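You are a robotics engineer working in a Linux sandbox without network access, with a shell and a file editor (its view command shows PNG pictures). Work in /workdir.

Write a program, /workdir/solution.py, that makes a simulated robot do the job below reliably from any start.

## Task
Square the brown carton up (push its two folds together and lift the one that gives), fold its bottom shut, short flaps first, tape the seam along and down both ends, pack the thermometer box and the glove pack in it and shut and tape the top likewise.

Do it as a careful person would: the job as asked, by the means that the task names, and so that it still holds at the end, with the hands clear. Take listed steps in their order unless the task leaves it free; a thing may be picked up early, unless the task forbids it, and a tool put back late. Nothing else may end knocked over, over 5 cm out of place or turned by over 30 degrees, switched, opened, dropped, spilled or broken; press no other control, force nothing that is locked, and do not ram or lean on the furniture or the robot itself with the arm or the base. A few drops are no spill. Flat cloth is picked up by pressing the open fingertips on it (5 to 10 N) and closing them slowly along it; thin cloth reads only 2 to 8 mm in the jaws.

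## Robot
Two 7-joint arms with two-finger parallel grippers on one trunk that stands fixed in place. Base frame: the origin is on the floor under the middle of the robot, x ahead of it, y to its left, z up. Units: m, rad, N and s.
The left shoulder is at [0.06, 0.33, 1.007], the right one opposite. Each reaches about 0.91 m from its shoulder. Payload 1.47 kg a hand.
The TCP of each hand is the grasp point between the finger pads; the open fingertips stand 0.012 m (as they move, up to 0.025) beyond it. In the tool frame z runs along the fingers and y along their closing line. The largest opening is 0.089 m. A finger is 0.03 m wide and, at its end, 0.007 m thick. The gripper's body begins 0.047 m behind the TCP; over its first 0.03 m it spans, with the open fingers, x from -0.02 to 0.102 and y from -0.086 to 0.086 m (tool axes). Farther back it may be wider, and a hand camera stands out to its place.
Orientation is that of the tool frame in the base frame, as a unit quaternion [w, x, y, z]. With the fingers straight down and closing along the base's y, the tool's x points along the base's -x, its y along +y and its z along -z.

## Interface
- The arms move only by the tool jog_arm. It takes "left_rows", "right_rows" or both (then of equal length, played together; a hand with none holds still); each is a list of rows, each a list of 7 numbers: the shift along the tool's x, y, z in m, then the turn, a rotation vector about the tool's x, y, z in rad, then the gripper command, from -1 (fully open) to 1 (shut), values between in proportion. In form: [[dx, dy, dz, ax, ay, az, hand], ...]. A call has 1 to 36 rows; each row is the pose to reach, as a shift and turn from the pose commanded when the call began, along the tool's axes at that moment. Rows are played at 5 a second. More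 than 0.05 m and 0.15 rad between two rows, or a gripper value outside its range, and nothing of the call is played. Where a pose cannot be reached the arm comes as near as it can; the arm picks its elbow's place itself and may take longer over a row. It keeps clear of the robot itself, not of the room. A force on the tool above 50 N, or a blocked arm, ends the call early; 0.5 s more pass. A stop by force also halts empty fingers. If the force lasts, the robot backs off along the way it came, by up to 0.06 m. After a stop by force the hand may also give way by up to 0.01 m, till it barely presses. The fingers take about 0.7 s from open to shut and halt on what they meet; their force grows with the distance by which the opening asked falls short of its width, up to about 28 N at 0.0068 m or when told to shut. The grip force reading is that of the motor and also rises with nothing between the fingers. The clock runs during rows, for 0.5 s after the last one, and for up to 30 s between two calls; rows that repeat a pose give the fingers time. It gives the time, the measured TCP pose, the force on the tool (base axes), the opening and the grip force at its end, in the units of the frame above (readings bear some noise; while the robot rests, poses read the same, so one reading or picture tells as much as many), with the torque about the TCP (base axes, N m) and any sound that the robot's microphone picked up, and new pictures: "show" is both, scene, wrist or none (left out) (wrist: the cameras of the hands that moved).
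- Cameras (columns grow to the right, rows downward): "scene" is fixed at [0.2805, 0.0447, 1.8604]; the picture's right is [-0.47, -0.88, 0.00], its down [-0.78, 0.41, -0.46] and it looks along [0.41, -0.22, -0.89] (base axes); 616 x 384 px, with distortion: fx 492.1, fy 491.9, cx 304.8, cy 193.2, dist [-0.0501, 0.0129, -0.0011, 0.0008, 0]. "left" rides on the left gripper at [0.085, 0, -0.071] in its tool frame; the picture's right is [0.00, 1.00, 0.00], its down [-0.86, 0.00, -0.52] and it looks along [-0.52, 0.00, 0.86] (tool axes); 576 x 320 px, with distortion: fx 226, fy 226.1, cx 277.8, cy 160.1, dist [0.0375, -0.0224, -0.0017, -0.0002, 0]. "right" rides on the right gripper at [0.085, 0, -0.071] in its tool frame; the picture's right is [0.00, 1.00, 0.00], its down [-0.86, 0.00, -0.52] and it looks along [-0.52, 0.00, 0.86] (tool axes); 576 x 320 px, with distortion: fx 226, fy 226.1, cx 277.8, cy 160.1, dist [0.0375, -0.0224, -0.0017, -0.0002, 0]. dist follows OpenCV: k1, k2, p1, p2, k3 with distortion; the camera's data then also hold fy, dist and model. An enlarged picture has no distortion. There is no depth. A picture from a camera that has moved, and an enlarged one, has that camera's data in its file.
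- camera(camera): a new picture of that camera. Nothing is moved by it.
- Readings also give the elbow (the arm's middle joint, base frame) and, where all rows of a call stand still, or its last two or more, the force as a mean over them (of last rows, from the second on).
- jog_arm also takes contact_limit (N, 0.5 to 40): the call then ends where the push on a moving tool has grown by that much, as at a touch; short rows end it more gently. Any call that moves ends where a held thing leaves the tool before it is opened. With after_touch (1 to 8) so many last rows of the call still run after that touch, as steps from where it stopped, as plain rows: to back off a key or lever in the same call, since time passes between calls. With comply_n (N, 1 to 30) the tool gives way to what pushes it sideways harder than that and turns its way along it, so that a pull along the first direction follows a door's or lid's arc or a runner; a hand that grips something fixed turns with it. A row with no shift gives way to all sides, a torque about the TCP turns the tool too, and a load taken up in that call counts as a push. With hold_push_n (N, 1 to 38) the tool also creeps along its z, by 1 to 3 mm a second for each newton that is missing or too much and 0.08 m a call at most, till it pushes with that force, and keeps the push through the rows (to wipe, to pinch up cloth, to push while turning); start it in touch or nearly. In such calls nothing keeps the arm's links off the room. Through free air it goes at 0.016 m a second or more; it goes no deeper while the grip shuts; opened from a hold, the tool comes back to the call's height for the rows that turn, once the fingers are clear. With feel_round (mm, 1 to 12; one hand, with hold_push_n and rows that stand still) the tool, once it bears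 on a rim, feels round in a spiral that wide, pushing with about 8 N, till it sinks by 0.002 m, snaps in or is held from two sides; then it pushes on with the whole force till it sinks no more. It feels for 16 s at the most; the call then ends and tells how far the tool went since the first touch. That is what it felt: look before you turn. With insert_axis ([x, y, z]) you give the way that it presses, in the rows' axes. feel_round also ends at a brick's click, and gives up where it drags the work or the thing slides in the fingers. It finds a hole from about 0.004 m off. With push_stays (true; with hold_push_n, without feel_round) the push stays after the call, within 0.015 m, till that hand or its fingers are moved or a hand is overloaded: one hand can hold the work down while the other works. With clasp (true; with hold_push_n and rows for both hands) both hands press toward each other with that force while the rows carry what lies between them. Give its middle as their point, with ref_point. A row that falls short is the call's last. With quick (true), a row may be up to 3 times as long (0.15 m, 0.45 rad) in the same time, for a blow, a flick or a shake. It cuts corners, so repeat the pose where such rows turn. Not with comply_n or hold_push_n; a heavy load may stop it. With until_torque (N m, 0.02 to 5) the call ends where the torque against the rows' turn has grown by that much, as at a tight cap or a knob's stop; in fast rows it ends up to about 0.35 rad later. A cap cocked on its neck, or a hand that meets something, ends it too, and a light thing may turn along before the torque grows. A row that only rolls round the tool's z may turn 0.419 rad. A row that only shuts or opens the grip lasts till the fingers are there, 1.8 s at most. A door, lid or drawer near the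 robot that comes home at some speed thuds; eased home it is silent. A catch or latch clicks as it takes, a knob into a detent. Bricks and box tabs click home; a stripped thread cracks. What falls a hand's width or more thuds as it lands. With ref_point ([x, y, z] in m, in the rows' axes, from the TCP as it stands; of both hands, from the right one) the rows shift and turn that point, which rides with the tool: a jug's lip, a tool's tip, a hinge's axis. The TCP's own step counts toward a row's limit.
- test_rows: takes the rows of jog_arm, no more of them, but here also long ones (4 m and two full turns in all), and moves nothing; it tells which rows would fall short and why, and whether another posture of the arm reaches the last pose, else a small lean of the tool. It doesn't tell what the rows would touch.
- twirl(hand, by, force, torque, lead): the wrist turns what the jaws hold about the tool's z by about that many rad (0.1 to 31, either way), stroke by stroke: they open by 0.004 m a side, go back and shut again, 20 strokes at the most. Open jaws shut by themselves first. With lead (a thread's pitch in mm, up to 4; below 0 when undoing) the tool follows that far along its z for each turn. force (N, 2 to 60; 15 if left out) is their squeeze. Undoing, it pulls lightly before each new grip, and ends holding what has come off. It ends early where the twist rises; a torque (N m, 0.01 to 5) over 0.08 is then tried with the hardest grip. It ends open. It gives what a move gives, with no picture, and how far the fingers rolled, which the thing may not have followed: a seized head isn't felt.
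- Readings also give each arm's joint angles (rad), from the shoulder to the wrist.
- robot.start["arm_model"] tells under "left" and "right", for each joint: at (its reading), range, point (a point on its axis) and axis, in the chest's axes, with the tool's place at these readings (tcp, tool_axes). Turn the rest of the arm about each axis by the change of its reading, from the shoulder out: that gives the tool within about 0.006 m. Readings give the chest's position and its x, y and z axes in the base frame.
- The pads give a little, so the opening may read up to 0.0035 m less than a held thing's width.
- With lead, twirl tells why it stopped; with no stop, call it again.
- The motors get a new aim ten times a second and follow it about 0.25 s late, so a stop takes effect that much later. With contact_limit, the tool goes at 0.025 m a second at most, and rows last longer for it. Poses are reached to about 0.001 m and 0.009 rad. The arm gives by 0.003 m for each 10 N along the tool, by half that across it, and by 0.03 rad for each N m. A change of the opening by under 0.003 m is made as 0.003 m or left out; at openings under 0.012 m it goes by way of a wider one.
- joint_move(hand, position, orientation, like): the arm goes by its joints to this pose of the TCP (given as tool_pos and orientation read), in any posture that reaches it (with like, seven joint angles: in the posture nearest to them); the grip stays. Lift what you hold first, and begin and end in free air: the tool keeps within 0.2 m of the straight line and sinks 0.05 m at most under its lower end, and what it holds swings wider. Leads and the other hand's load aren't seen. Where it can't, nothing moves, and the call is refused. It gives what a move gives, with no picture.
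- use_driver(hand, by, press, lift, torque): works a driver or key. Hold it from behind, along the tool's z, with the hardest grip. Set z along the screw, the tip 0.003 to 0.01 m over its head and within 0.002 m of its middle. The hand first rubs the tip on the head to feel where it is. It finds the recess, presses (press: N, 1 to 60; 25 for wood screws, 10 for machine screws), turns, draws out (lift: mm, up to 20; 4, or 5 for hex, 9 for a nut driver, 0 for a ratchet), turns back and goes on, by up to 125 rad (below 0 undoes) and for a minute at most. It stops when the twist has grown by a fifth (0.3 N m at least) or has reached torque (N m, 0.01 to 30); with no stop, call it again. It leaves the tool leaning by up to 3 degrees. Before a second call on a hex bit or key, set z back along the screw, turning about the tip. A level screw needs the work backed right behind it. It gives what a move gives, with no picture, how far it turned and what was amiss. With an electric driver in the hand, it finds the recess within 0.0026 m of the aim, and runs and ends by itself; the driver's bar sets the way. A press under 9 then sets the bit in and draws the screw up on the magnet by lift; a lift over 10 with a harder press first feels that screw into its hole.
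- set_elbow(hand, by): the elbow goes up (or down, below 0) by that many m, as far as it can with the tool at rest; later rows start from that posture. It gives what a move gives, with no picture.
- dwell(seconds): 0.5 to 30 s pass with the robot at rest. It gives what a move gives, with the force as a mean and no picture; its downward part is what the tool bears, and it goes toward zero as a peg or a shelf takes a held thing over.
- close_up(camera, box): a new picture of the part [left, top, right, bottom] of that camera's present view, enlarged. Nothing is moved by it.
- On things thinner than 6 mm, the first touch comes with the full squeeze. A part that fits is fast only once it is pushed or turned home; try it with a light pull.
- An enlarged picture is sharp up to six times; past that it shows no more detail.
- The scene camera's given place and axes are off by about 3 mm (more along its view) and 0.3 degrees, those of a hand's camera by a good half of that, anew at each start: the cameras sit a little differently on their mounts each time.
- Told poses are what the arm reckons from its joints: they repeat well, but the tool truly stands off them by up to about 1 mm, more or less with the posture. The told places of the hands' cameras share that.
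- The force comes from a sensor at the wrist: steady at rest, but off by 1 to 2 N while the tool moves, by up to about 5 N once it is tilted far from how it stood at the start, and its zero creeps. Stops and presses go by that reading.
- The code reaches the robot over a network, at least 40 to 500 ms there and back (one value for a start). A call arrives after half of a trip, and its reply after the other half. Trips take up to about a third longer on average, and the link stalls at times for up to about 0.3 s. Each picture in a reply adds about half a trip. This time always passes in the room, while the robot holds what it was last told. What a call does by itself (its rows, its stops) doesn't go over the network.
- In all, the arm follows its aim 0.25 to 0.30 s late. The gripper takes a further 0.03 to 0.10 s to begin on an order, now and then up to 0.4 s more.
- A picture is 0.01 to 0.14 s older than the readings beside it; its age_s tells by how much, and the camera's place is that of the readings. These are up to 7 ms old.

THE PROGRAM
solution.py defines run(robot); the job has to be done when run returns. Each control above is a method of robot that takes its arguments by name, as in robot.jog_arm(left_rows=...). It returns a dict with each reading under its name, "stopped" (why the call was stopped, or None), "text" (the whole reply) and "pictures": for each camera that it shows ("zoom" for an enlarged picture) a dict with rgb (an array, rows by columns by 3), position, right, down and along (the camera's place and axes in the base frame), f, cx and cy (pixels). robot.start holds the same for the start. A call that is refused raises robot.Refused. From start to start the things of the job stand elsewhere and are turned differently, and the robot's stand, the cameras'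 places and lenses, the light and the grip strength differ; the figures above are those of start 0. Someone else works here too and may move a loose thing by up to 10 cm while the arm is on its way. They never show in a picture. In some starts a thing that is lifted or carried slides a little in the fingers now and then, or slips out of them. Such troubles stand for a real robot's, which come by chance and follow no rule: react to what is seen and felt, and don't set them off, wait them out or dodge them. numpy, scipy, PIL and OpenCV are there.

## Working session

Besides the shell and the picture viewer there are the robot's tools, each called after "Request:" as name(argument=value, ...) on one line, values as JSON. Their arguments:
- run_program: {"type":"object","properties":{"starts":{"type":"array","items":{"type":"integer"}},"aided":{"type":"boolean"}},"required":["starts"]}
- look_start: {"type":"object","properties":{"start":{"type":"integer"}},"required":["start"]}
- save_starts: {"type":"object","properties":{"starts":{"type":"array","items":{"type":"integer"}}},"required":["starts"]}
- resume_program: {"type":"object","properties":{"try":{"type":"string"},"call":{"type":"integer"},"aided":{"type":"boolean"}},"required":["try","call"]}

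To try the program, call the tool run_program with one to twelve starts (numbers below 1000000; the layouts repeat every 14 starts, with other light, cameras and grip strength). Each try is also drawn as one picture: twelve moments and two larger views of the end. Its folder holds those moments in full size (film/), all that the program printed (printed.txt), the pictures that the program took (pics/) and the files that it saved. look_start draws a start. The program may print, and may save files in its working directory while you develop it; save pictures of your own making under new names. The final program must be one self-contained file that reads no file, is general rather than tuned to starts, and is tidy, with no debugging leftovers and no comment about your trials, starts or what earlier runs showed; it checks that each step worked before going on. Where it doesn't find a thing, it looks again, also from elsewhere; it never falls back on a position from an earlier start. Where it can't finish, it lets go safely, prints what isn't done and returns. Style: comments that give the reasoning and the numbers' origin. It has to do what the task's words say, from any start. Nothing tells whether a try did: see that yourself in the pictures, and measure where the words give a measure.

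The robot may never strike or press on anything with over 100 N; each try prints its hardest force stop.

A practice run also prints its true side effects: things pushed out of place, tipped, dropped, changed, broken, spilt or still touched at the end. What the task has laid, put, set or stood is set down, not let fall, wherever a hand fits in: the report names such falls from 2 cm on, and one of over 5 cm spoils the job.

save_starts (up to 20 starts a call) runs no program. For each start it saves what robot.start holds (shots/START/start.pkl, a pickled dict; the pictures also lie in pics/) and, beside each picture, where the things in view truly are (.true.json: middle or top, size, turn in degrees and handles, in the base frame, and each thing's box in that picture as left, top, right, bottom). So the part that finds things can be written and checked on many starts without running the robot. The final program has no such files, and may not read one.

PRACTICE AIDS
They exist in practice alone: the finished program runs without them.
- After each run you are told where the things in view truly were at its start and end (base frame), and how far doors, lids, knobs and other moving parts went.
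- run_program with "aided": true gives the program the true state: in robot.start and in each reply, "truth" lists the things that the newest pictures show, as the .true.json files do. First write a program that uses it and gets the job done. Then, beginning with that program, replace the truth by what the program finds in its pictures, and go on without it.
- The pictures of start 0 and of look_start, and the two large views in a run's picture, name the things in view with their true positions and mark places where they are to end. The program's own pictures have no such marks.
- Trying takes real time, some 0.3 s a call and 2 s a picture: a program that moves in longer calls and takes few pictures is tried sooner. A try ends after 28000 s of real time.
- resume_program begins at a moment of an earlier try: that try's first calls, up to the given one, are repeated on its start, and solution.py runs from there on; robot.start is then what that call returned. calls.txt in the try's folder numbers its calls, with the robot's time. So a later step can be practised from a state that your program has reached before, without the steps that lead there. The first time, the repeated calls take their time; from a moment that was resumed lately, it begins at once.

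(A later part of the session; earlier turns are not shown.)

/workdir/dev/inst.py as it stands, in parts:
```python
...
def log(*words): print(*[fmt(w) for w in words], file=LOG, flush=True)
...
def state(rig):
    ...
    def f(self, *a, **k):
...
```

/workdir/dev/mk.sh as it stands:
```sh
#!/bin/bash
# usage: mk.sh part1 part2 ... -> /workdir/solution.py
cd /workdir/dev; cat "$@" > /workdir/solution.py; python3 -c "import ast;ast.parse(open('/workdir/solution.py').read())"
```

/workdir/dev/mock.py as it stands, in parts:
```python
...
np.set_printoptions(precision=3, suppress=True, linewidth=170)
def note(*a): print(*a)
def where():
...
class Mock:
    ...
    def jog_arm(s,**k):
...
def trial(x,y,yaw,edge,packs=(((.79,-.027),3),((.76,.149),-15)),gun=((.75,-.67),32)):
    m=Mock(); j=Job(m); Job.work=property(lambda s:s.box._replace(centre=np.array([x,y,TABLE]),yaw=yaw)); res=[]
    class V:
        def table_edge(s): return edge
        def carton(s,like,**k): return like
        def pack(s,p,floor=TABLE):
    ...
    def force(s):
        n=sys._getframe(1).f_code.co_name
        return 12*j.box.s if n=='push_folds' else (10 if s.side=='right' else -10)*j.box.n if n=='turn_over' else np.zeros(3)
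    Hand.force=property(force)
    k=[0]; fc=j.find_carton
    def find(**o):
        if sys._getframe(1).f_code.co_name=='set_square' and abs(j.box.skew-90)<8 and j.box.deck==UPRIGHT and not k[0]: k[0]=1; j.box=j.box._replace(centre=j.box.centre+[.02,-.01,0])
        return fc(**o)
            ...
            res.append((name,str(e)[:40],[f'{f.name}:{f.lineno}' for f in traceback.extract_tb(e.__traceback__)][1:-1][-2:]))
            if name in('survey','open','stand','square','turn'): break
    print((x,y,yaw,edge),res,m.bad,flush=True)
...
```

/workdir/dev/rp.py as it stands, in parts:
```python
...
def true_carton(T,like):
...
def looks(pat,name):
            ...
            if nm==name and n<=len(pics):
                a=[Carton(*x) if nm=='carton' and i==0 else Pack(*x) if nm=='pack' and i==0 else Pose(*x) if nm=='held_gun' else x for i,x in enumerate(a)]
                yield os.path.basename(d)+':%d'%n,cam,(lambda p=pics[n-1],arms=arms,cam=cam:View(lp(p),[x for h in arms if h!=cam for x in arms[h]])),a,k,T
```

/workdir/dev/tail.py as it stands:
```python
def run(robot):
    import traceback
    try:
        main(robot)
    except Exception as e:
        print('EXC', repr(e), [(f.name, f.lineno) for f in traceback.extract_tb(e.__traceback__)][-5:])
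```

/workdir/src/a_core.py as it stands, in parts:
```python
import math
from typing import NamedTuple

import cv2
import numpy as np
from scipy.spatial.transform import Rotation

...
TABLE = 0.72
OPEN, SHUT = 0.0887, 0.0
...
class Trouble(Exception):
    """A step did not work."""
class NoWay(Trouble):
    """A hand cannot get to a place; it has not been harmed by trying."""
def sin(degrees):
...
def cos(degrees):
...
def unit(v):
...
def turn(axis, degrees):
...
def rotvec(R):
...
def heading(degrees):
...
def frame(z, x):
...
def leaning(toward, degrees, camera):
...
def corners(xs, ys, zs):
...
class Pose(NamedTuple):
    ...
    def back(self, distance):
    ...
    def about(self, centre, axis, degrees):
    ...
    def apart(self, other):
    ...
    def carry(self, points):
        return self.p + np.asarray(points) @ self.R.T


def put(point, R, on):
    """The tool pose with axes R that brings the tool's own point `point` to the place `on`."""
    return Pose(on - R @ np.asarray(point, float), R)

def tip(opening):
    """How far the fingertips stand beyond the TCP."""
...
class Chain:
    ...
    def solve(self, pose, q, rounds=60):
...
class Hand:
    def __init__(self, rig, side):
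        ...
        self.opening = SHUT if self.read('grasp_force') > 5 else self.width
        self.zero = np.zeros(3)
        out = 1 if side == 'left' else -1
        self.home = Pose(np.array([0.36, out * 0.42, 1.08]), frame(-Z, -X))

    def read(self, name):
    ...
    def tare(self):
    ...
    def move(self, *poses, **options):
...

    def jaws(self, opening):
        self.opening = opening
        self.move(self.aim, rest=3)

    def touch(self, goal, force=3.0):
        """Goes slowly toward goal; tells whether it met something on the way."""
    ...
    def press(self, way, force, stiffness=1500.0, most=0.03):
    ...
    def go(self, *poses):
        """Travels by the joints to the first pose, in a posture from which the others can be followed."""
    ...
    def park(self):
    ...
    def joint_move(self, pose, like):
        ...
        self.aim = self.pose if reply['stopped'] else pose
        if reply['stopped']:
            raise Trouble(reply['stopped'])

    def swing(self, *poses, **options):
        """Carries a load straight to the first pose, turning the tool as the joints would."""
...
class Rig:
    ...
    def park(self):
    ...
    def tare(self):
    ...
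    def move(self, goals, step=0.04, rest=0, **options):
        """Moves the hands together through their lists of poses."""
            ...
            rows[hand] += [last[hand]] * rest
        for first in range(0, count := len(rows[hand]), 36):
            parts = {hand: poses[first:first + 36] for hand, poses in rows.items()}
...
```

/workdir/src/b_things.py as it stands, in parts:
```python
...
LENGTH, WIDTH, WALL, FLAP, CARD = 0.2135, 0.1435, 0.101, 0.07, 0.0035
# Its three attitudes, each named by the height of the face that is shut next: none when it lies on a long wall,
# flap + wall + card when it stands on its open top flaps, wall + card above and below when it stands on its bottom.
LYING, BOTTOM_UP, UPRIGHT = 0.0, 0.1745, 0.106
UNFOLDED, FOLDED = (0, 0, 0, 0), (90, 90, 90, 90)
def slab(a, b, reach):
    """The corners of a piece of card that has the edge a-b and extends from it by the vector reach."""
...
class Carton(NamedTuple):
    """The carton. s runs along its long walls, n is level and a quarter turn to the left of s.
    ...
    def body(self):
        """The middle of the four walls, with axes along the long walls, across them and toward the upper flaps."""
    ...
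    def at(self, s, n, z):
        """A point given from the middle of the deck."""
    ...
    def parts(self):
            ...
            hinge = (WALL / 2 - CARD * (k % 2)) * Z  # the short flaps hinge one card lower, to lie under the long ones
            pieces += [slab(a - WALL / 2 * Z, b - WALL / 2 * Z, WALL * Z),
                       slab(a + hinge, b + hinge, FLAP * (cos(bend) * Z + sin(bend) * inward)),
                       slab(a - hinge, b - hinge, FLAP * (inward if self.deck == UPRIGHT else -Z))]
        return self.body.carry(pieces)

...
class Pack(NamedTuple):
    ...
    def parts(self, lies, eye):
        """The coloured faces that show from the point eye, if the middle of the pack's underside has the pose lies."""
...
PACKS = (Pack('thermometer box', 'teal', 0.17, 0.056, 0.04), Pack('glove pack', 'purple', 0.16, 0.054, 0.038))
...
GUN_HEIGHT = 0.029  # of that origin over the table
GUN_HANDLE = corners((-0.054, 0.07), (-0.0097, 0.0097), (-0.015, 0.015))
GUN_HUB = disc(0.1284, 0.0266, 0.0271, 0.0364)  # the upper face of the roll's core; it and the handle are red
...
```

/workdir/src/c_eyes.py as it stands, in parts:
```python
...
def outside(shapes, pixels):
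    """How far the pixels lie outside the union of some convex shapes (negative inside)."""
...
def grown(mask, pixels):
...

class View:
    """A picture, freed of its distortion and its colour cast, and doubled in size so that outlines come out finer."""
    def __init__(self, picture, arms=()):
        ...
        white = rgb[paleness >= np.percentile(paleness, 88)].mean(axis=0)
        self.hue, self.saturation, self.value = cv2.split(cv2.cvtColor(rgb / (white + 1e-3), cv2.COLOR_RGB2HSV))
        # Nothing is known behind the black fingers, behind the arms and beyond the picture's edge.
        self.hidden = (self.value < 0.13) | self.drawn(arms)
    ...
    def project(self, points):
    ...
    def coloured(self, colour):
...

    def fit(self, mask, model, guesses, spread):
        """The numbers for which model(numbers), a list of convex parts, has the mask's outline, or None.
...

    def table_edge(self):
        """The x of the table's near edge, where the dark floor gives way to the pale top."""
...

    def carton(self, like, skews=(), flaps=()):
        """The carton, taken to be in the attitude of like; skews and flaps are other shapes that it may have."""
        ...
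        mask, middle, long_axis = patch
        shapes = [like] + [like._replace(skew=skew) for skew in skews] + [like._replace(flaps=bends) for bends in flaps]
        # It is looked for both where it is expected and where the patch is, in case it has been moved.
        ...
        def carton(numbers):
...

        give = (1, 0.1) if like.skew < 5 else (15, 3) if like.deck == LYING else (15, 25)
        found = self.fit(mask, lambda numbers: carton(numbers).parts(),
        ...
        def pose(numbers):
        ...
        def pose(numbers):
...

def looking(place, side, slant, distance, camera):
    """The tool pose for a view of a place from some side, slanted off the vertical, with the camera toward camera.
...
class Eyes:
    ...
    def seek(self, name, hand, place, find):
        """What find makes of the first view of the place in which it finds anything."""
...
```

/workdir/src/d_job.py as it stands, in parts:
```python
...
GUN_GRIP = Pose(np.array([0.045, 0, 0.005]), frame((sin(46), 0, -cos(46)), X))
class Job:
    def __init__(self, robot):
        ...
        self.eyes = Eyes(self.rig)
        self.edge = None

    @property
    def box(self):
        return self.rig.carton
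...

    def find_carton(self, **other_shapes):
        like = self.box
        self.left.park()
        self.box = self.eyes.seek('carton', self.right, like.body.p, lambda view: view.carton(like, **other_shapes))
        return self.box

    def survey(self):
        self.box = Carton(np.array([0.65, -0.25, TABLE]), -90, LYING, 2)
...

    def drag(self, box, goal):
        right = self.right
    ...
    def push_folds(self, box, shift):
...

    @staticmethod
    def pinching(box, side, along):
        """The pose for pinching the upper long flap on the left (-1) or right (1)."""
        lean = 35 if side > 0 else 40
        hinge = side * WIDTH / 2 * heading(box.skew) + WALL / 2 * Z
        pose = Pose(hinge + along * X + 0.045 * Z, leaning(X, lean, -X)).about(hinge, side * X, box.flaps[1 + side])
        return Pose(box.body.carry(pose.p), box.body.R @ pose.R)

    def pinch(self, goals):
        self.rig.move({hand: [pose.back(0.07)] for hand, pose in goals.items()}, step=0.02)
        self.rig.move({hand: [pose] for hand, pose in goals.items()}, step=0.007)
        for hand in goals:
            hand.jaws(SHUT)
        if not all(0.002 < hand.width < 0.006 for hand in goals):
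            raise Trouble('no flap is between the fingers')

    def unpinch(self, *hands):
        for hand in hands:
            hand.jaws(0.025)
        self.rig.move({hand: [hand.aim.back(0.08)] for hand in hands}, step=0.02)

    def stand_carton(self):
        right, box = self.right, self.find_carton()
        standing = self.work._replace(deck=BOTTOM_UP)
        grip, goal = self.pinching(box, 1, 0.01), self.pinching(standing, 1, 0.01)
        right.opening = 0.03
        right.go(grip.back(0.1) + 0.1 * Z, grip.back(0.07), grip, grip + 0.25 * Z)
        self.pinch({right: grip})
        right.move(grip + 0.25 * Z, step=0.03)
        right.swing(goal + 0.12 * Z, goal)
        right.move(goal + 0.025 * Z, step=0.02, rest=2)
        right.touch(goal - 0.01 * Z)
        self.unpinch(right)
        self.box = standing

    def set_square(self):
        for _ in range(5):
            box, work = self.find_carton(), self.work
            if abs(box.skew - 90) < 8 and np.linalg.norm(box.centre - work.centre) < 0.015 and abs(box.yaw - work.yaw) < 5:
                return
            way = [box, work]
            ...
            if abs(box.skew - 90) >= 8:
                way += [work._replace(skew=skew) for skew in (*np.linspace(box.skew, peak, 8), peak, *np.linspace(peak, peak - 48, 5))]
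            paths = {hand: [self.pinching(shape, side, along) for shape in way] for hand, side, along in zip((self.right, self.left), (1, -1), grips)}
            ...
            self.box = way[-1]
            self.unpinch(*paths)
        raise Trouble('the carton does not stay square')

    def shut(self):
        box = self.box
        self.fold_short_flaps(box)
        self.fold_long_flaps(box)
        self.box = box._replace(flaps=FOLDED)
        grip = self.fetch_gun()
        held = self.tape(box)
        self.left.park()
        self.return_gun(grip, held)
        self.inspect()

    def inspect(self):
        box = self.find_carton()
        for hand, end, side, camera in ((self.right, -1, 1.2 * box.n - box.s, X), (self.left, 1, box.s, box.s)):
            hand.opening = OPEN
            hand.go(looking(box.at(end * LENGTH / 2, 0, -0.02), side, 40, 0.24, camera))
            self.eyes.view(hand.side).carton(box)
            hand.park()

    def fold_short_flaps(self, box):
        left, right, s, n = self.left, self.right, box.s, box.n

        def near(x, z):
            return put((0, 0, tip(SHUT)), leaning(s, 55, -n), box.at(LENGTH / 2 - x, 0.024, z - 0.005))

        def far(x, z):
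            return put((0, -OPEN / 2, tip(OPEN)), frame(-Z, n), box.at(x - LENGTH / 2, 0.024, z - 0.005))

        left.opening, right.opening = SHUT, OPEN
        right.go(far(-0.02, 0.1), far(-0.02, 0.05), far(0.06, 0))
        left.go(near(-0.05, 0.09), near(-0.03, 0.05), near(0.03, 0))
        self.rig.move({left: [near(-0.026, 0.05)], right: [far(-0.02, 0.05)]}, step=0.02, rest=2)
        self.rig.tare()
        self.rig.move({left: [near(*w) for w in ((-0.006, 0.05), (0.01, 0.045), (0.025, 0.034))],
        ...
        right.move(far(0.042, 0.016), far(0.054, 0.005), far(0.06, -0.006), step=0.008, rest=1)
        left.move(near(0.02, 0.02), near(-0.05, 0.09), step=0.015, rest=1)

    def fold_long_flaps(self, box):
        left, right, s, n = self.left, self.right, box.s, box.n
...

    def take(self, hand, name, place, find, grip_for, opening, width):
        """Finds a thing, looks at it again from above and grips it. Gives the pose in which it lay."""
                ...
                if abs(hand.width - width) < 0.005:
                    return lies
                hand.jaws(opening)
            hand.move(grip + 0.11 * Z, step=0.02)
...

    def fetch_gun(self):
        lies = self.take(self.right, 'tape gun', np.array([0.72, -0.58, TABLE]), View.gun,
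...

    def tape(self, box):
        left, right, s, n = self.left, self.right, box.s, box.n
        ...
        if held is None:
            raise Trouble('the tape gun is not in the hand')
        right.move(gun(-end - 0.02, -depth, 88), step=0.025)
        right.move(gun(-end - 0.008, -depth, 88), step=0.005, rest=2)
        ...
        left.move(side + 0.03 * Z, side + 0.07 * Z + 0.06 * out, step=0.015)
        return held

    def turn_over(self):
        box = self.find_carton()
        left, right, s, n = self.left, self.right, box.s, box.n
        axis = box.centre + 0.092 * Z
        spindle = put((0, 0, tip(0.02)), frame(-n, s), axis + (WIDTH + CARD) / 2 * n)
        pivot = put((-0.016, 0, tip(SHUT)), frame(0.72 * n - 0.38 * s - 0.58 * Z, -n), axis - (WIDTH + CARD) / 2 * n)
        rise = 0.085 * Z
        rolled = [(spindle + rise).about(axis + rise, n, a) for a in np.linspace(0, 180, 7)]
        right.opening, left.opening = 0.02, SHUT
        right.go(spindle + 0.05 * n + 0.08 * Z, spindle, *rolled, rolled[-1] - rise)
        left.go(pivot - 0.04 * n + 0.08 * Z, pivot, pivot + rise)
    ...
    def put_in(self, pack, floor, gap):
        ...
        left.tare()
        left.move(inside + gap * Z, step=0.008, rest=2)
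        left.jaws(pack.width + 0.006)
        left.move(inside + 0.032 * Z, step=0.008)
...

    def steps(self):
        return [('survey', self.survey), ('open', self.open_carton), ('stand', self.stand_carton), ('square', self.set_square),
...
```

View /workdir/tmp/a.png

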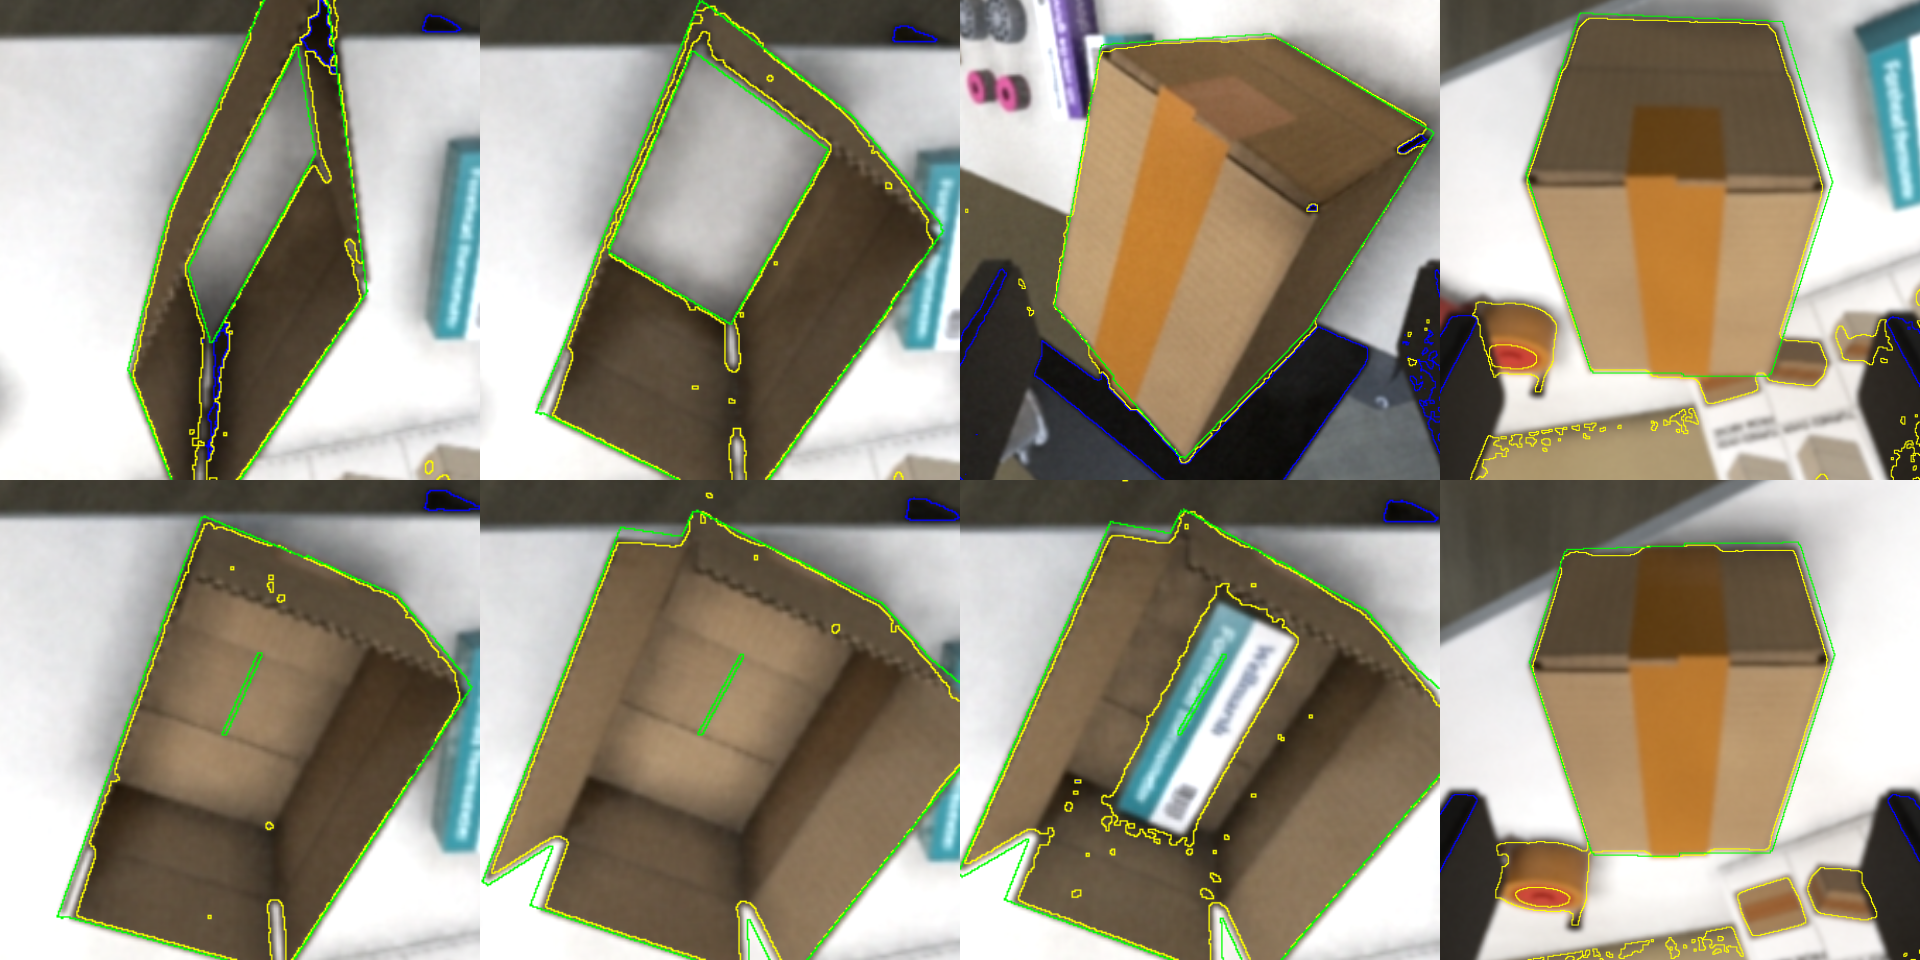

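```bash
cd /workdir; python3 - <<'E'
s=open('src/b_things.py').read()
s=s.replace("""            pieces += [slab(a - WALL / 2 * Z, b - WALL / 2 * Z, WALL * Z),
                       slab(a + hinge, b + hinge, FLAP * (cos(bend) * Z + sin(bend) * inward)),
                       slab(a - hinge, b - hinge, FLAP * (inward if self.deck == UPRIGHT else -Z))]
""","""            inset = SLOT * unit(b - a)
            pieces += [slab(a - WALL / 2 * Z, b - WALL / 2 * Z, WALL * Z),
                       slab(a + inset + hinge, b - inset + hinge, FLAP * (cos(bend) * Z + sin(bend) * inward)),
                       slab(a + inset - hinge, b - inset - hinge, FLAP * (inward if self.deck == UPRIGHT else -Z))]
""")
s=s.replace("# Its three attitudes","SLOT = 0.005  # by which a flap ends short of each corner\n# Its three attitudes")
open('src/b_things.py','w').write(s)
s=open('src/c_eyes.py').read()
s=s.replace("""        shapes = [like] +""","""        if like.deck == UPRIGHT:  # what lies in it makes no hole
            mask = binary_fill_holes(mask)
        shapes = [like] +""").replace("else (15, 25)","else (15 if like.deck == BOTTOM_UP else 2, FG)")
open('src/c_eyes.py','w').write(s)
s=open('src/a_core.py').read()
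s=s.replace("from scipy.spatial","from scipy.ndimage import binary_fill_holes\nfrom scipy.spatial")
open('src/a_core.py','w').write(s)
E
cat > dev/v5.py <<'E'
exec(open('/workdir/dev/rp.py').read())
L=[(tag,cam,V(),a,k,true_carton(T,a[0])) for tag,cam,V,a,k,T in looks(sys.argv[1],'carton')]
L=[l for l in L if l[5] is not None and l[1]=='right']
for SLOT,FG in eval(sys.argv[2]):
    out=[]
    for tag,cam,v,a,k,t in L:
        b=v.carton(*a,**k)
        out.append('None' if b is None else '%d,%d,%.0f,%.0f'%(*np.round(1000*np.array([t.s,t.n])@(b.centre-t.centre)),b.yaw-t.yaw,b.skew-t.skew))
    print(SLOT,FG,' '.join(out),flush=True)
print([l[0].split(':')[1] for l in L])
E
python3 dev/v5.py 052 "[(.005,25),(.005,10),(.005,5),(.007,10),(.003,10)]"
```

```text
0.005 25 -1,0,-0,0 -2,0,0,0 -1,1,-0,1 -1,1,-0,1 -1,0,-0,-1 -2,-1,0,-1 0,0,0,-1 -6,-2,1,2 0,-1,0,-1 0,0,-0,2 -1,0,-0,-1 1,-1,0,-2 0,-1,1,-1 0,-1,0,-1 0,-1,-0,-1 0,0,-0,-1 0,-1,-0,-1 0,0,-1,0
0.005 10 -1,0,-0,0 -2,0,0,0 -1,1,-0,1 -1,1,-0,1 -1,0,-0,-1 -2,-1,0,-1 0,0,-0,-1 -5,-2,1,2 0,-1,0,-1 0,0,-0,2 -1,0,-0,-1 1,-1,0,-2 0,-2,1,-1 0,-1,0,-1 0,-1,-0,-1 0,2,-0,-0 0,-1,-0,-1 0,0,-1,0
0.005 5 -1,0,-0,0 -2,0,0,0 -1,1,-0,1 -1,1,-0,1 -1,0,-0,-1 -1,-2,0,-1 0,0,-0,-1 -5,-2,1,2 0,-1,0,-1 0,0,-0,2 -1,0,-0,-1 1,-1,0,-2 0,-3,1,-1 0,-1,0,-1 0,-2,-0,-1 -1,7,-0,0 0,-1,-0,-1 0,0,-1,0
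0.007 10 -1,1,-0,0 -2,0,0,1 0,1,-0,0 0,1,-0,0 -1,0,-0,-1 -1,-1,0,-1 0,0,-0,-1 -5,-1,0,3 0,-1,0,-1 0,0,-0,2 -1,0,-0,-0 0,-2,0,-2 0,-2,1,-1 1,0,0,-1 0,-1,-0,-1 0,2,-0,-0 0,-1,-0,-1 0,0,-1,0
0.003 10 0,0,-0,0 -3,0,0,0 -2,0,-0,2 -1,0,-0,1 -2,0,-0,-1 -1,-1,0,-1 -1,-1,0,-1 -6,-2,1,2 0,-1,0,-1 0,0,-0,2 0,0,-0,-1 0,-2,1,-2 -1,-3,1,-1 0,-3,0,-1 0,-3,-0,-1 0,4,-0,0 0,-1,-0,-1 0,0,-1,0
['2', '3', '4', '5', '6', '7', '8', '9', '13', '14', '16', '17', '18', '19', '23', '27', '31', '32']
```

```bash
cd /workdir; sed -i 's/else 2, FG)/else 2, 20)/' src/c_eyes.py; cat > dev/v6.py <<'E'
exec(open('/workdir/dev/rp.py').read())
np.set_printoptions(precision=2)
for tag,cam,V,a,k,T in looks('052','carton'):
    if tag.split(':')[1] not in '13 14 15 31 32 33'.split(): continue
    v=V(); b=v.carton(*a,**k); rgb=cv2.cvtColor(cv2.merge([v.hue,v.saturation,v.value]),cv2.COLOR_HSV2RGB)
    def col(P): 
        u=v.project(np.array(P)).round().astype(int); return np.log(np.median(rgb[u[:,1],u[:,0]],axis=0)+1e-3)
    def diff(s,z): return col([b.at(s,n,z) for n in np.linspace(-.014,.014,9)])-col([b.at(s,g*n,z) for n in np.linspace(.034,.054,5) for g in(1,-1)])
    e=1 if cam=='left' or tag.split(':')[1] in('13','31') else -1
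    D=np.array([diff(s,0) for s in np.arange(-.09,.1,.03)]+[diff(e*.1085,-z) for z in np.arange(.01,.1,.01)])
    print(tag,cam); print(' R/G',D[:,0]-D[:,1]); print(' G/B',D[:,1]-D[:,2]); print(' G  ',D[:,1])
E
python3 dev/v6.py
```

```text
052_start4:13 right
 R/G [0.23 0.24 0.21 0.21 0.18 0.13 0.05 0.   0.03 0.06 0.07 0.06 0.07 0.06 0.03 0.01]
 G/B [ 0.61  0.57  0.52  0.42  0.28  0.13 -0.04 -0.09 -0.08 -0.04 -0.01  0.01  0.02  0.03  0.03  0.04]
 G   [-0.19 -0.2  -0.15 -0.14 -0.11 -0.03  0.14  0.63  0.53  0.31  0.23  0.18  0.12  0.07  0.02  0.01]
052_start4:14 right
 R/G [ 0.22  0.24  0.24  0.24  0.23  0.23  0.23  0.09  0.07  0.07  0.05  0.06  0.05  0.01 -0.    0.01]
 G/B [ 0.54  0.6   0.65  0.63  0.65  0.62  0.6  -0.05 -0.05 -0.09 -0.07 -0.1  -0.09  0.01 -0.02 -0.02]
 G   [-0.15 -0.22 -0.18 -0.18 -0.2  -0.2  -0.2   0.16  0.16  0.18  0.19  0.2   0.18  0.04  0.05  0.02]
052_start4:15 left
 R/G [ 0.25  0.23  0.23  0.23  0.23  0.24  0.23  0.27  0.24  0.24  0.23  0.24  0.23  0.03 -0.01  0.  ]
 G/B [ 0.63  0.62  0.64  0.65  0.64  0.63  0.63  0.8   0.73  0.72  0.72  0.7   0.71  0.06 -0.01  0.  ]
 G   [-0.23 -0.2  -0.2  -0.19 -0.2  -0.21 -0.2  -0.31 -0.21 -0.21 -0.21 -0.21 -0.2  -0.02  0.02  0.01]
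052_start4:31 right
 R/G [ 0.24  0.23  0.22  0.2   0.17  0.12  0.06  0.02 -0.02  0.   -0.01 -0.    0.    0.01  0.03  0.02]
 G/B [ 0.61  0.55  0.49  0.42  0.27  0.12 -0.02 -0.04 -0.08 -0.11 -0.13 -0.1  -0.06 -0.06 -0.1  -0.06]
 G   [-0.21 -0.2  -0.19 -0.16 -0.1  -0.02  0.13  0.32  0.33  0.37  0.39  0.35  0.34  0.33  0.31  0.32]
052_start4:32 right
 R/G [0.21 0.24 0.25 0.24 0.23 0.24 0.23 0.12 0.08 0.08 0.07 0.05 0.08 0.08 0.05 0.03]
 G/B [ 0.5   0.6   0.65  0.66  0.63  0.62  0.63  0.08 -0.04 -0.03 -0.05  0.01 -0.02 -0.04 -0.06 -0.06]
 G   [-0.13 -0.21 -0.24 -0.22 -0.19 -0.2  -0.18  0.13  0.1   0.12  0.13  0.04  0.09  0.12  0.14  0.19]
052_start4:33 left
 R/G [0.27 0.23 0.23 0.24 0.24 0.23 0.23 0.27 0.25 0.25 0.23 0.24 0.23 0.22 0.2  0.21]
 G/B [0.68 0.63 0.65 0.66 0.65 0.64 0.63 0.88 0.81 0.8  0.78 0.75 0.73 0.54 0.44 0.47]
 G   [-0.25 -0.2  -0.22 -0.23 -0.2  -0.18 -0.16 -0.3  -0.22 -0.21 -0.19 -0.18 -0.16 -0.13 -0.11 -0.12]
```

```bash
cd /workdir; python3 - <<'E'
s=open('src/c_eyes.py').read()
s=s.replace("""        self.hue, self.saturation, self.value = cv2.split(cv2.cvtColor(rgb / (white + 1e-3), cv2.COLOR_RGB2HSV))
""","""        self.rgb = rgb / (white + 1e-3)
        self.hue, self.saturation, self.value = cv2.split(cv2.cvtColor(self.rgb, cv2.COLOR_RGB2HSV))
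""")
a=s.index("    def fit(self"); b=s.index("    def table_edge")
s=s[:a]+'''    def fit(self, mask, guesses, varied, unknowns, parts):
        """The variation of one of the guesses whose convex parts have the mask's outline, or None.

        varied(guess, x) varies a guess by some unknowns, scaled so that 1 is a change that may well be.
        """
        # Slots, creases and lettering inside a patch are no outline.
        mask = cv2.morphologyEx(mask.astype(np.uint8), cv2.MORPH_CLOSE, np.ones((7, 7), np.uint8)) > 0
        outline = np.argwhere(mask & grown(~mask, 1) & ~grown(self.hidden, 4))[:, ::-1].astype(float)
        if len(outline) < 80:
            return None
        outline = outline[::len(outline) // 400 + 1]
        unity = np.eye(unknowns + 1)
        best, least = None, np.inf
        for guess in guesses:
            def misses(x):  # one more unknown lets blur thicken or thin the whole patch, by about a pixel
                return outside(map(self.project, parts(varied(guess, x[:-1]))), outline) - x[-1]

            # Gauss-Newton steps that heed ever nearer points only (scale, in pixels), so that stray edges drop out.
            x = np.zeros(unknowns + 1)
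            for scale in (60, 40, 30, 20, 14, 10, 7, 5, 4, 3, 3):
                miss, prior = misses(x), 4 * scale ** 2
                slopes = np.column_stack([misses(x + 0.001 * way) - miss for way in unity]) / 0.001
                weighted = slopes.T / (1 + (miss / scale) ** 2) ** 2
                x -= np.linalg.solve(weighted @ slopes + prior * unity, weighted @ miss + prior * x)
            found = varied(guess, x[:-1])
            drawn = self.drawn(parts(found)) & ~self.hidden
            strays = np.mean(1 - 1 / (1 + (misses(x) / 3) ** 2))
            empty, spilt = np.sum(drawn & ~mask) / (drawn.sum() + 1), np.mean(~grown(drawn, 3)[mask])
            # Lettering and glare leave up to two fifths of a pack's faces empty.
            if strays < 0.6 and empty < 0.45 and spilt < 0.15 and strays + empty + spilt < least:
                best, least = found, strays + empty + spilt
                self.quality = (strays, empty, spilt)
        return best

'''+s[b:]
a=s.index("    def carton(self"); b=s.index("def looking(")
s=s[:a]+'''    def carton(self, like, *others):
        """The carton, which is expected to be like the first one given, but may have the shape of the others."""
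        patch = self.patch('brown', like.body.p[2], 0.16, like.centre, 0.3)
        if patch is None:
            return None
        mask, middle, long_axis = patch
        if like.deck == UPRIGHT:  # what lies in it makes no hole
            mask = binary_fill_holes(mask)

        def varied(box, x):  # a flat carton's flaps and a taped one's corners hardly move
            skew, bend = (1, 0.1) if box.skew < 5 else (15, 3) if box.deck == LYING else (15, 20) if box.deck == BOTTOM_UP else (2, 20)
            return Carton(box.centre + 0.05 * np.array([*x[:2], 0]), box.yaw + 20 * x[2], box.deck,
                          box.skew + skew * x[3], tuple(box.flaps + bend * x[4:]))

        # It is looked for both where it is expected and where the patch is, in case it has been moved.
        guesses = [like, *others]
        guesses += [box._replace(centre=np.array([*middle[:2], TABLE]), yaw=box.yaw + (long_axis - box.yaw + 90) % 180 - 90)
                    for box in guesses]
        return self.fit(mask, guesses, varied, 8, Carton.parts)

    def taped(self, box, s, z):
        """Whether tape shows on the carton's middle line at this place.

        Its red exceeds its green by 1.5 to 1.9 times as much as the card's beside it; white glare leaves that alone.
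        """
        def warmth(ns):
            u, v = self.project(np.array([box.at(s, n, z) for n in ns])).astype(np.float32).T
            red, green, _ = np.median(cv2.remap(self.rgb, u, v, cv2.INTER_LINEAR).reshape(-1, 3), axis=0)
            return red - green

        beside = np.linspace(0.034, 0.054, 5)  # the tape is 0.048 wide
        return warmth(np.linspace(-0.014, 0.014, 9)) / warmth([*beside, *-beside])

    def pack(self, pack, floor=TABLE):
        """The pose of the middle of the pack's underside, with x pointing away from the robot."""
        patch = self.patch(pack.colour, floor + pack.height, 0.14, 0.7 * X, 0.4)
        if patch is None:
            return None
        mask, middle, long_axis = patch

        def lettering(lies):  # the white half bears some, the table on the other side of the coloured half doesn't
            half = self.drawn([lies.carry(corners((-0.07, 0.07), (0.005, 0.022), [pack.height]))]) & ~self.hidden & ~mask
            return np.abs(cv2.Laplacian(cv2.GaussianBlur(self.value, (0, 0), 2), cv2.CV_32F))[half].sum()

        guesses = [Pose(middle + pack.width / 4 * heading(yaw + 90) - pack.height * Z, turn(Z, yaw))
                   for yaw in (long_axis, long_axis + 180)]
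        fits = [self.fit(mask, [guess], slid, 3, lambda lies: pack.parts(lies, self.eye)) for guess in guesses]
        lies = max((found for found in fits if found is not None), key=lettering, default=None)
        return None if lies is None else lies if lies.R[0, 0] > 0 else lies.about(lies.p, Z, 180)

    def gun(self):
        """The pose of the tape gun on the table."""
        patch = self.patch('red', TABLE + 0.05, 0.2, np.array([0.7, -0.5, 0]), 0.4)
        if patch is None:
            return None
        mask, middle, long_axis = patch
        # The red parts' middle lies 0.08 ahead of the handle's, and their long axis 12 degrees left of it.
        guesses = [Pose(np.array([*middle[:2], TABLE + GUN_HEIGHT]) - 0.08 * heading(yaw), turn(Z, yaw - 12))
                   for yaw in (long_axis, long_axis + 180)]
        return self.fit(mask, guesses, slid, 3, lambda lies: [lies.carry(GUN_HANDLE), lies.carry(GUN_HUB)])

    def held_gun(self, tool, grip):
        """The tool's pose in the frame of the gun that it holds, which may have sagged or slid from the pose grip."""
        def varied(pose, x):
            return pose.about(pose.p, Y, 6 * x[3]) + x[:3] * [0.01, 0.002, 0.002]

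        def hub(pose):
            return [tool.carry((GUN_HUB - pose.p) @ pose.R)]

        # The hub fills half the picture's height. The handle is left out: the fingers' shine spoils its outline.
        _, labels = cv2.connectedComponents(self.coloured('red').astype(np.uint8))
        counts = np.bincount(labels[self.drawn(hub(grip))], minlength=2)
        return self.fit(labels == 1 + counts[1:].argmax(), [grip], varied, 4, hub)


'''+s[b:]
s=s.replace('''class View:''','''def slid(lies, x):
    """A pose on the table, varied by three unknowns."""
    return lies.about(lies.p, Z, 15 * x[2]) + 0.03 * np.array([*x[:2], 0])


class View:''')
open('src/c_eyes.py','w').write(s)

s=open('src/a_core.py').read()
s=s.replace("import math\n","import math\nimport re\n")
s=s.replace("        self.zero = np.zeros(3)\n","        self.zero = np.zeros(3)\n        self.holds = None  # the name of what is between the fingers\n")
s=s.replace("""    def jaws(self, opening):
        self.opening = opening
""","""    def jaws(self, opening):
        self.opening, self.holds = opening, None
""")
a=s.index("        for first in range(0, count := len(rows[hand]), 36):")
s=s[:a]+'''        return self.play(rows, options)

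    def play(self, rows, options):
        """Plays lists of poses of equal length. Gives the reason if a contact limit ended them."""
        while any(rows.values()):
            reply = self.take(self.robot.jog_arm(**options, **{
                f'{hand.side}_rows': [[*(hand.aim.R.T @ (pose.p - hand.aim.p)).tolist(),
                                       *rotvec(hand.aim.R.T @ pose.R).tolist(),
                                       max(-1.0, 1 - 2 * hand.opening / OPEN)] for pose in poses[:36]]
                for hand, poses in rows.items()}))
            stop, played = reply['stopped'] or '', 36
            short = [key for key in reply if key.startswith(('left hand', 'right hand'))]
            # A stop makes both hands aim at where they are, which would end the press of one that is not moving.
            pressing = {hand: [hand.aim] for hand in self.hands
                        if stop and hand not in rows and hand.aim.apart(hand.pose)[0] > 0.002}
            for hand in self.hands:
                if stop or any(key.startswith(hand.side) for key in short):
                    hand.aim = hand.pose
                elif hand in rows:
                    hand.aim = rows[hand][:36][-1]
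            if pressing:
                self.move(pressing, rest=1)
            self.check_loads(stop)
            if short:
                raise NoWay(f'{short[0]}: {reply[short[0]]}')
            if 'left the tool' in stop:  # also said of empty fingers that come away from what they pressed on
                played = int(re.search(r'row (\\d+)', stop).group(1)) if 'row ' in stop else 36
            elif stop and 'contact_limit' in options:
                return stop
            elif stop:
                raise Trouble(stop)
            rows = {hand: poses[played:] for hand, poses in rows.items()}
        return None

    def check_loads(self, stop):
        for hand in self.hands:
            if hand.holds and (hand.width < 0.0015 or ('left the tool' in stop and hand.side in stop)):
                name, hand.holds = hand.holds, None
                raise Trouble(f'the {name} has slipped out of the {hand.side} hand')
'''
s=s.replace("""        if reply['stopped']:
            raise Trouble(reply['stopped'])

    def swing""","""        if reply['stopped']:
            raise Trouble(reply['stopped'])

    def swing""")
open('src/a_core.py','w').write(s)

s=open('src/d_job.py').read()
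s=s.replace("        self.edge = None\n","        self.edge = None\n        self.berths = {}  # where the things that are being carried can be set down: the tool's pose, by their names\n        self.gun_place = None\n")
s=s.replace("def find_carton(self, **other_shapes):","def find_carton(self, *others):").replace("view.carton(like, **other_shapes)","view.carton(like, *others)")
a=s.index("    def survey(self):"); b=s.index("    def drag(")
s=s[:a]+'''    def square_up(self):
        if self.edge is None:
            self.box = Carton(np.array([0.65, -0.25, TABLE]), -90, LYING, 2)
            self.left.park()
            self.edge = self.eyes.seek('table', self.right, self.box.centre - 0.05 * X, View.table_edge)
        flat = Carton(np.array([max(0.605, self.edge + 0.07), -0.27, TABLE]), -90, LYING, 2)
        shifts = iter((0, 0.001, -0.001, 0.002, 0, 0.001, -0.001, 0))
        for _ in range(8):
            box = self.find_carton(flat, flat._replace(skew=40), self.work._replace(deck=BOTTOM_UP, skew=45))
            if box.deck == BOTTOM_UP:
                return self.set_square(box)
            if box.skew > 25:
                self.stand(box)
            elif np.linalg.norm(box.centre - flat.centre) > 0.025 or abs(box.yaw - flat.yaw) > 7:
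                self.drag(box, flat)
            else:
                self.push_folds(box, next(shifts))
        raise Trouble('the carton does not open')

'''+s[b:]
s=s.replace("""            raise Trouble('no flap is between the fingers')
""","""            raise Trouble('no flap is between the fingers')
        for hand in goals:
            hand.holds = 'flap'
""")
s=s.replace("""    def stand_carton(self):
        right, box = self.right, self.find_carton()
""","""    def stand(self, box):
        right = self.right
""")
s=s.replace("""    def set_square(self):
        for _ in range(5):
            box, work = self.find_carton(), self.work
""","""    def set_square(self, box):
        for _ in range(5):
            work = self.work
""").replace("""            self.unpinch(*paths)
""","""            self.unpinch(*paths)
            box = self.find_carton()
""")
a=s.index("    def shut(self):"); b=s.index("    def fold_short_flaps")
s=s[:a]+'''    def shut(self):
        box = self.find_carton()
        if box.flaps[0] < 25:
            self.set_square(box)
            box = self.box
            self.fold_short_flaps(box)
            self.fold_left_flap(box)
        self.fold_right_flap(box)
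        self.fetch_gun()
        self.tape(box)
        self.left.park()
        self.set_down(self.right)
        self.gun_place = None
        self.inspect()

    def inspect(self):
        self.box = self.box._replace(flaps=FOLDED)
        box = self.find_carton(self.box._replace(flaps=(45, 88, 45, 88)))
        if min(box.flaps[0], box.flaps[2]) < 70:
            raise Trouble('the flaps have sprung up again')
        for hand, end, side, camera in ((self.right, -1, 1.2 * box.n - box.s, X), (self.left, 1, box.s, box.s)):
            hand.opening = OPEN
            hand.go(looking(box.at(end * LENGTH / 2, 0, -0.02), side, 40, 0.24, camera))
            view = self.eyes.view(hand.side)
            hand.park()
            seen = view.carton(box) or box
            places = [(end * s, 0) for s in np.arange(0.01, 0.1, 0.02)] + [(end * (LENGTH + CARD) / 2, -z) for z in (0.012, 0.03)]
            ratios = [view.taped(seen, *place) for place in places]
            note('TAPE', np.round(ratios, 1), np.round([view.taped(seen, end * (LENGTH + CARD) / 2, -z) for z in (0.05, 0.07, 0.09)], 1))
            if min(ratios) < 1.22:
                raise Trouble('the tape has a gap')

'''+s[b:]
s=s.replace("""        left.move(near(0.02, 0.02), near(-0.05, 0.09), step=0.015, rest=1)
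""","""        self.box = box._replace(flaps=(box.flaps[0], 47, box.flaps[2], 47))
        left.move(near(0.02, 0.02), near(-0.05, 0.09), step=0.015, rest=1)
""")
a=s.index("    def fold_long_flaps"); b=s.index("    def take(")
s=s[:a]+'''    @staticmethod
    def folding(box, angle):
        hinge = box.at(0, -WIDTH / 2, -0.001)
        return Pose(hinge + 0.085 * box.s + 0.047 * Z, leaning(box.s, 70, box.s)).about(hinge, -box.s, angle)

    def fold_left_flap(self, box):
        left, right = self.left, self.right
        arc = [self.folding(box, angle) for angle in np.linspace(box.flaps[0], 70, 9)]
        left.opening = 0.04
        left.go(arc[0].back(0.08), *arc)
        self.pinch({left: arc[0]})
        left.move(*arc[1:], step=0.008, rest=1)
        self.box = box._replace(flaps=(40, 88, box.flaps[2], 88))
        right.move(right.aim + 0.05 * Z, step=0.015)
        right.opening = SHUT
        right.move(right.aim + 0.05 * Z)

    def fold_right_flap(self, box):
        left, right, s, n = self.left, self.right, box.s, box.n

        def push(x, z):
            R = leaning(n - 0.7 * s, 25, n)
            return put((0, 0, tip(SHUT)), frame(R[:, 2], np.cross(s, R[:, 2])), box.at(-0.03, WIDTH / 2 - x, z))

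        def hold(across, z):
            return put((0.016, 0, tip(0.04)), leaning(s, 30, s), box.at(0.07, across, z))

        if not left.holds:
            right.opening = SHUT
            right.go(push(-0.06, 0.11), push(0.042, 0.006))
        right.move(push(-0.06, 0.11), push(-0.055, 0.055), rest=1)
        right.tare()
        right.move(*[push(*w) for w in ((-0.02, 0.055), (-0.005, 0.052), (0.01, 0.044), (0.02, 0.034), (0.03, 0.022),
                                        (0.038, 0.012), (0.042, 0.006))], step=0.008, rest=1)
        self.box = box._replace(flaps=(45, 88, 45, 88))
        if left.holds:
            left.move(self.folding(box, 55), self.folding(box, 40), step=0.008)
            self.unpinch(left)
        left.opening = 0.04
        left.go(hold(-0.03, 0.085) + 0.04 * s, hold(0, 0))
        left.move(hold(-0.022, 0.065), rest=2)
        left.tare()
        left.move(hold(-0.016, 0.04), hold(-0.008, 0.02), hold(0, 0.002), step=0.008, rest=2)
        left.press(-Z, 14)
        note('HOLD', left.pose.p[2] - hold(0, 0).p[2])
        if left.pose.p[2] > hold(0, 0.008).p[2]:
            raise Trouble('the long flaps do not go down')
        right.move(push(0.03, 0.03), push(-0.03, 0.1), step=0.015)

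'''+s[b:]
s=s.replace("""                    return lies
                hand.jaws(opening)""","""                    hand.holds, self.berths[name] = name, grip
                    return lies
                hand.jaws(opening)""")
a=s.index("    def fetch_gun"); b=s.index("    def tape(")
s=s[:a]+'''    def set_down(self, hand):
        berth = self.berths[hand.holds]
        hand.swing(berth + 0.15 * Z, berth)
        hand.move(berth + 0.025 * Z, step=0.02, rest=1)
        hand.holds = None
        hand.touch(berth - 0.01 * Z, 3.5)
        hand.jaws(min(hand.width + 0.025, 0.078))
        hand.move(berth + 0.15 * Z, step=0.03)

    def fetch_gun(self):
        lies = self.take(self.right, 'tape gun', np.array([0.72, -0.58, TABLE]), View.gun,
                         lambda lies: lies.holding(GUN_GRIP), 0.06, 0.022)
        self.gun_place = self.gun_place or lies
        self.berths['tape gun'] = self.gun_place.holding(GUN_GRIP)
        self.right.move(self.right.aim + 0.15 * Z, step=0.02, rest=2)

'''+s[b:]
s=s.replace("""            raise Trouble('the tape gun is not in the hand')
""","""            raise Trouble('the tape gun is not seen in the hand')
        self.berths['tape gun'] = self.gun_place.holding(held)
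""").replace("        return held\n","")
s=s.replace("""    def turn_over(self):
        box = self.find_carton()
        left, right""","""    def turn_over(self):
        for _ in range(3):
            box = self.find_carton(self.box._replace(deck=BOTTOM_UP, flaps=FOLDED), self.box._replace(deck=UPRIGHT, flaps=UNFOLDED))
            if box.deck == UPRIGHT:
                return self.set_square(box)
            self.flip(box)
        raise Trouble('the carton stays bottom up')

    def flip(self, box):
        left, right""")
s=s.replace("""        box = self.find_carton()
        self.right.park()
""","""        if max(self.box.flaps[0], self.box.flaps[2]) > -12:
            self.spread_flaps()
        box = self.find_carton()
        self.right.park()
""")
s=s.replace("        left.move(inside + gap * Z, step=0.008, rest=2)\n","        left.move(inside + (gap + 0.015) * Z, step=0.008, rest=1)\n        left.holds = None\n        left.touch(inside + gap * Z, 6)\n")
a=s.index("    def steps(self):")
s=s[:a]+'''    def let_go(self):
        """Takes the hands off the work; the tape gun or a pack goes back to where it was taken from."""
        for hand in self.rig.hands:
            if hand.holds in self.berths:
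                outward = unit((hand.aim.p - self.box.centre) * [1, 1, 0]) * (0.02 if hand is self.right else 0)
                hand.move(hand.aim + outward, hand.aim + outward + 0.15 * Z, step=0.01)
            else:
                hand.jaws(max(hand.width, 0.025))
                hand.move(hand.aim.back(0.07), step=0.015)
        for hand in sorted(self.rig.hands, key=lambda hand: hand.holds is not None):
            if hand.holds:
                self.set_down(hand)
            hand.park()

    def steps(self):
        return [('square the carton up', self.square_up),
                ('shut and tape its bottom', self.shut),
                ('turn it over', self.turn_over),
                ('pack the thermometer box', lambda: self.put_in(PACKS[0], 0.007, 0.011)),
                ('pack the glove pack', lambda: self.put_in(PACKS[1], 0.047, 0)),
                ('shut and tape its top', self.shut)]


def main(robot):
    job = Job(robot)
    steps = job.steps()
    for k, (name, step) in enumerate(steps):
        for _ in range(3):
            try:
                step()
                note('DONE', name, CALLS[0], job.rig.sounds.count('rip'), [s for s in job.rig.sounds if s != 'rip'], state(job.rig)); job.rig.sounds = []
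                break
            except (Trouble, robot.Refused) as trouble:
                note(f'Trying to {name}: {trouble}', CALLS[0], [(f.name, f.lineno) for f in traceback.extract_tb(trouble.__traceback__)][1:])
                job.let_go()
        else:
            print('Not done:', '; '.join(name for name, _ in steps[k:]))
            return
    job.rig.park()
'''
s=s.replace("            if min(ratios)","            if min(ratios)")
open('src/d_job.py','w').write(s)
s=open('src/a_core.py').read()
s=s.replace('''        return self.p + np.asarray(points) @ self.R.T
''','''        return self.p + np.asarray(points) @ self.R.T

    def holding(self, inner):
        """A pose that is given in this one's frame."""
        return Pose(self.carry(inner.p), self.R @ inner.R)
''')
open('src/a_core.py','w').write(s)
s=open('src/d_job.py').read()
s=s.replace("return Pose(box.body.carry(pose.p), box.body.R @ pose.R)","return box.body.holding(pose)")
open('src/d_job.py','w').write(s)
s=open('dev/mock.py').read()
s=s.replace("def carton(s,like,**k): return like","def carton(s,like,*o): return like\n        def taped(s,*a): return 2").replace("def find(**o)","def find(*o)").replace("fc(**o)","fc(*o)").replace("'set_square' and abs","'turn_over' and abs").replace("n=='turn_over' else","n=='flip' else").replace("if name in('survey','open','stand','square','turn'): break","break").replace("def note(*a): print(*a)","def note(*a): pass")
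open('dev/mock.py','w').write(s)
s=open('dev/rp.py').read()
s=s.replace("if nm=='carton' and i==0","if nm=='carton'")
open('dev/rp.py','w').write(s)
E
(timeout 550 python3 dev/mock.py "[(.605,-.19,154,.49)]" & timeout 550 python3 dev/mock.py "[(.635,-.19,154,.54),(.64,-.19,150,.54)]"; wait); cd src; ./mk.sh; cd ..; sed -i 's/v.carton(\*a,\*\*k)/v.carton(*a)/' dev/v5.py; python3 dev/v5.py 052 "[(.005,20)]"
```

```text
(0.635, -0.19, 154, 0.54) [('square the carton up', "a place is out of the left hand's reach", ['square_up:47', 'set_square:144'])] {}
3 s
(0.64, -0.19, 150, 0.54) [('square the carton up', "a place is out of the left hand's reach", ['square_up:47', 'set_square:144'])] {}
3 s
(0.605, -0.19, 154, 0.49) [] {'set_down:282r': array([-1. , -0.4,  1. ,  2.5,  3. ,  0.7, -0.7])}
13 s
0.005 20 -1,0,-0,0 -2,0,0,0 -1,1,-0,1 -1,1,-0,1 -1,0,-0,-1 -2,-1,0,-1 0,0,0,-1 -6,-2,1,2 0,-1,0,-1 0,0,-0,2 -1,0,-0,-0 0,-2,0,-2 0,-2,1,-1 0,-1,0,-1 0,-1,-0,-1 0,0,-0,-1 0,-1,-0,-1 0,0,-1,0
['2', '3', '4', '5', '6', '7', '8', '9', '13', '14', '16', '17', '18', '19', '23', '27', '31', '32']
```

```bash
cd /workdir; python3 - <<'E'
s=open('src/d_job.py').read()
a=s.index("    @property\n    def work(self):"); b=s.index("    def find_carton")
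s=s[:a]+'''    def at_work(self, skew=90):
        centre = np.array([max(0.605, self.edge + 0.095), -0.19, TABLE]) + 0.05 * cos(skew) * heading(154)
        return Carton(centre, 154, self.box.deck or BOTTOM_UP, skew, self.box.flaps)

'''+s[b:]
s=s.replace("self.work._replace(deck=BOTTOM_UP, skew=45)","self.at_work(45)").replace("self.work._replace(deck=BOTTOM_UP)","self.at_work(box.skew)")
s=s.replace("            work = self.work\n","            work = self.at_work(box.skew)\n").replace("way += [work._replace(skew=skew) for","way += [self.at_work(skew) for")
open('src/d_job.py','w').write(s)
s=open('dev/mock.py').read()
s=s.replace("Job.work=property(lambda s:s.box._replace(centre=np.array([x,y,TABLE]),yaw=yaw));","Job.at_work=lambda s,skew=90:Carton(np.array([x,y,TABLE])+.05*cos(skew)*heading(yaw),yaw,s.box.deck or BOTTOM_UP,skew,s.box.flaps);")
open('dev/mock.py','w').write(s)
E
(timeout 550 python3 dev/mock.py "[(.605,-.19,154,.49),(.645,-.19,154,.54)]" & timeout 550 python3 dev/mock.py "[(.635,-.19,154,.54),(.64,-.2,150,.54)]"; wait); cd src; ./mk.sh
```

```text
(0.635, -0.19, 154, 0.54) [] {}
(0.605, -0.19, 154, 0.49) [] {'set_down:282r': array([-1. , -0.4,  0.9,  2.5,  3. ,  0.7, -0.8])}
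13 s
(0.645, -0.19, 154, 0.54) [] {}
13 s
13 s
(0.64, -0.2, 150, 0.54) [] {'set_down:282r': array([-1.5, -1.1,  1.4,  2.5,  3. ,  0.8, -0. ])}
14 s
```

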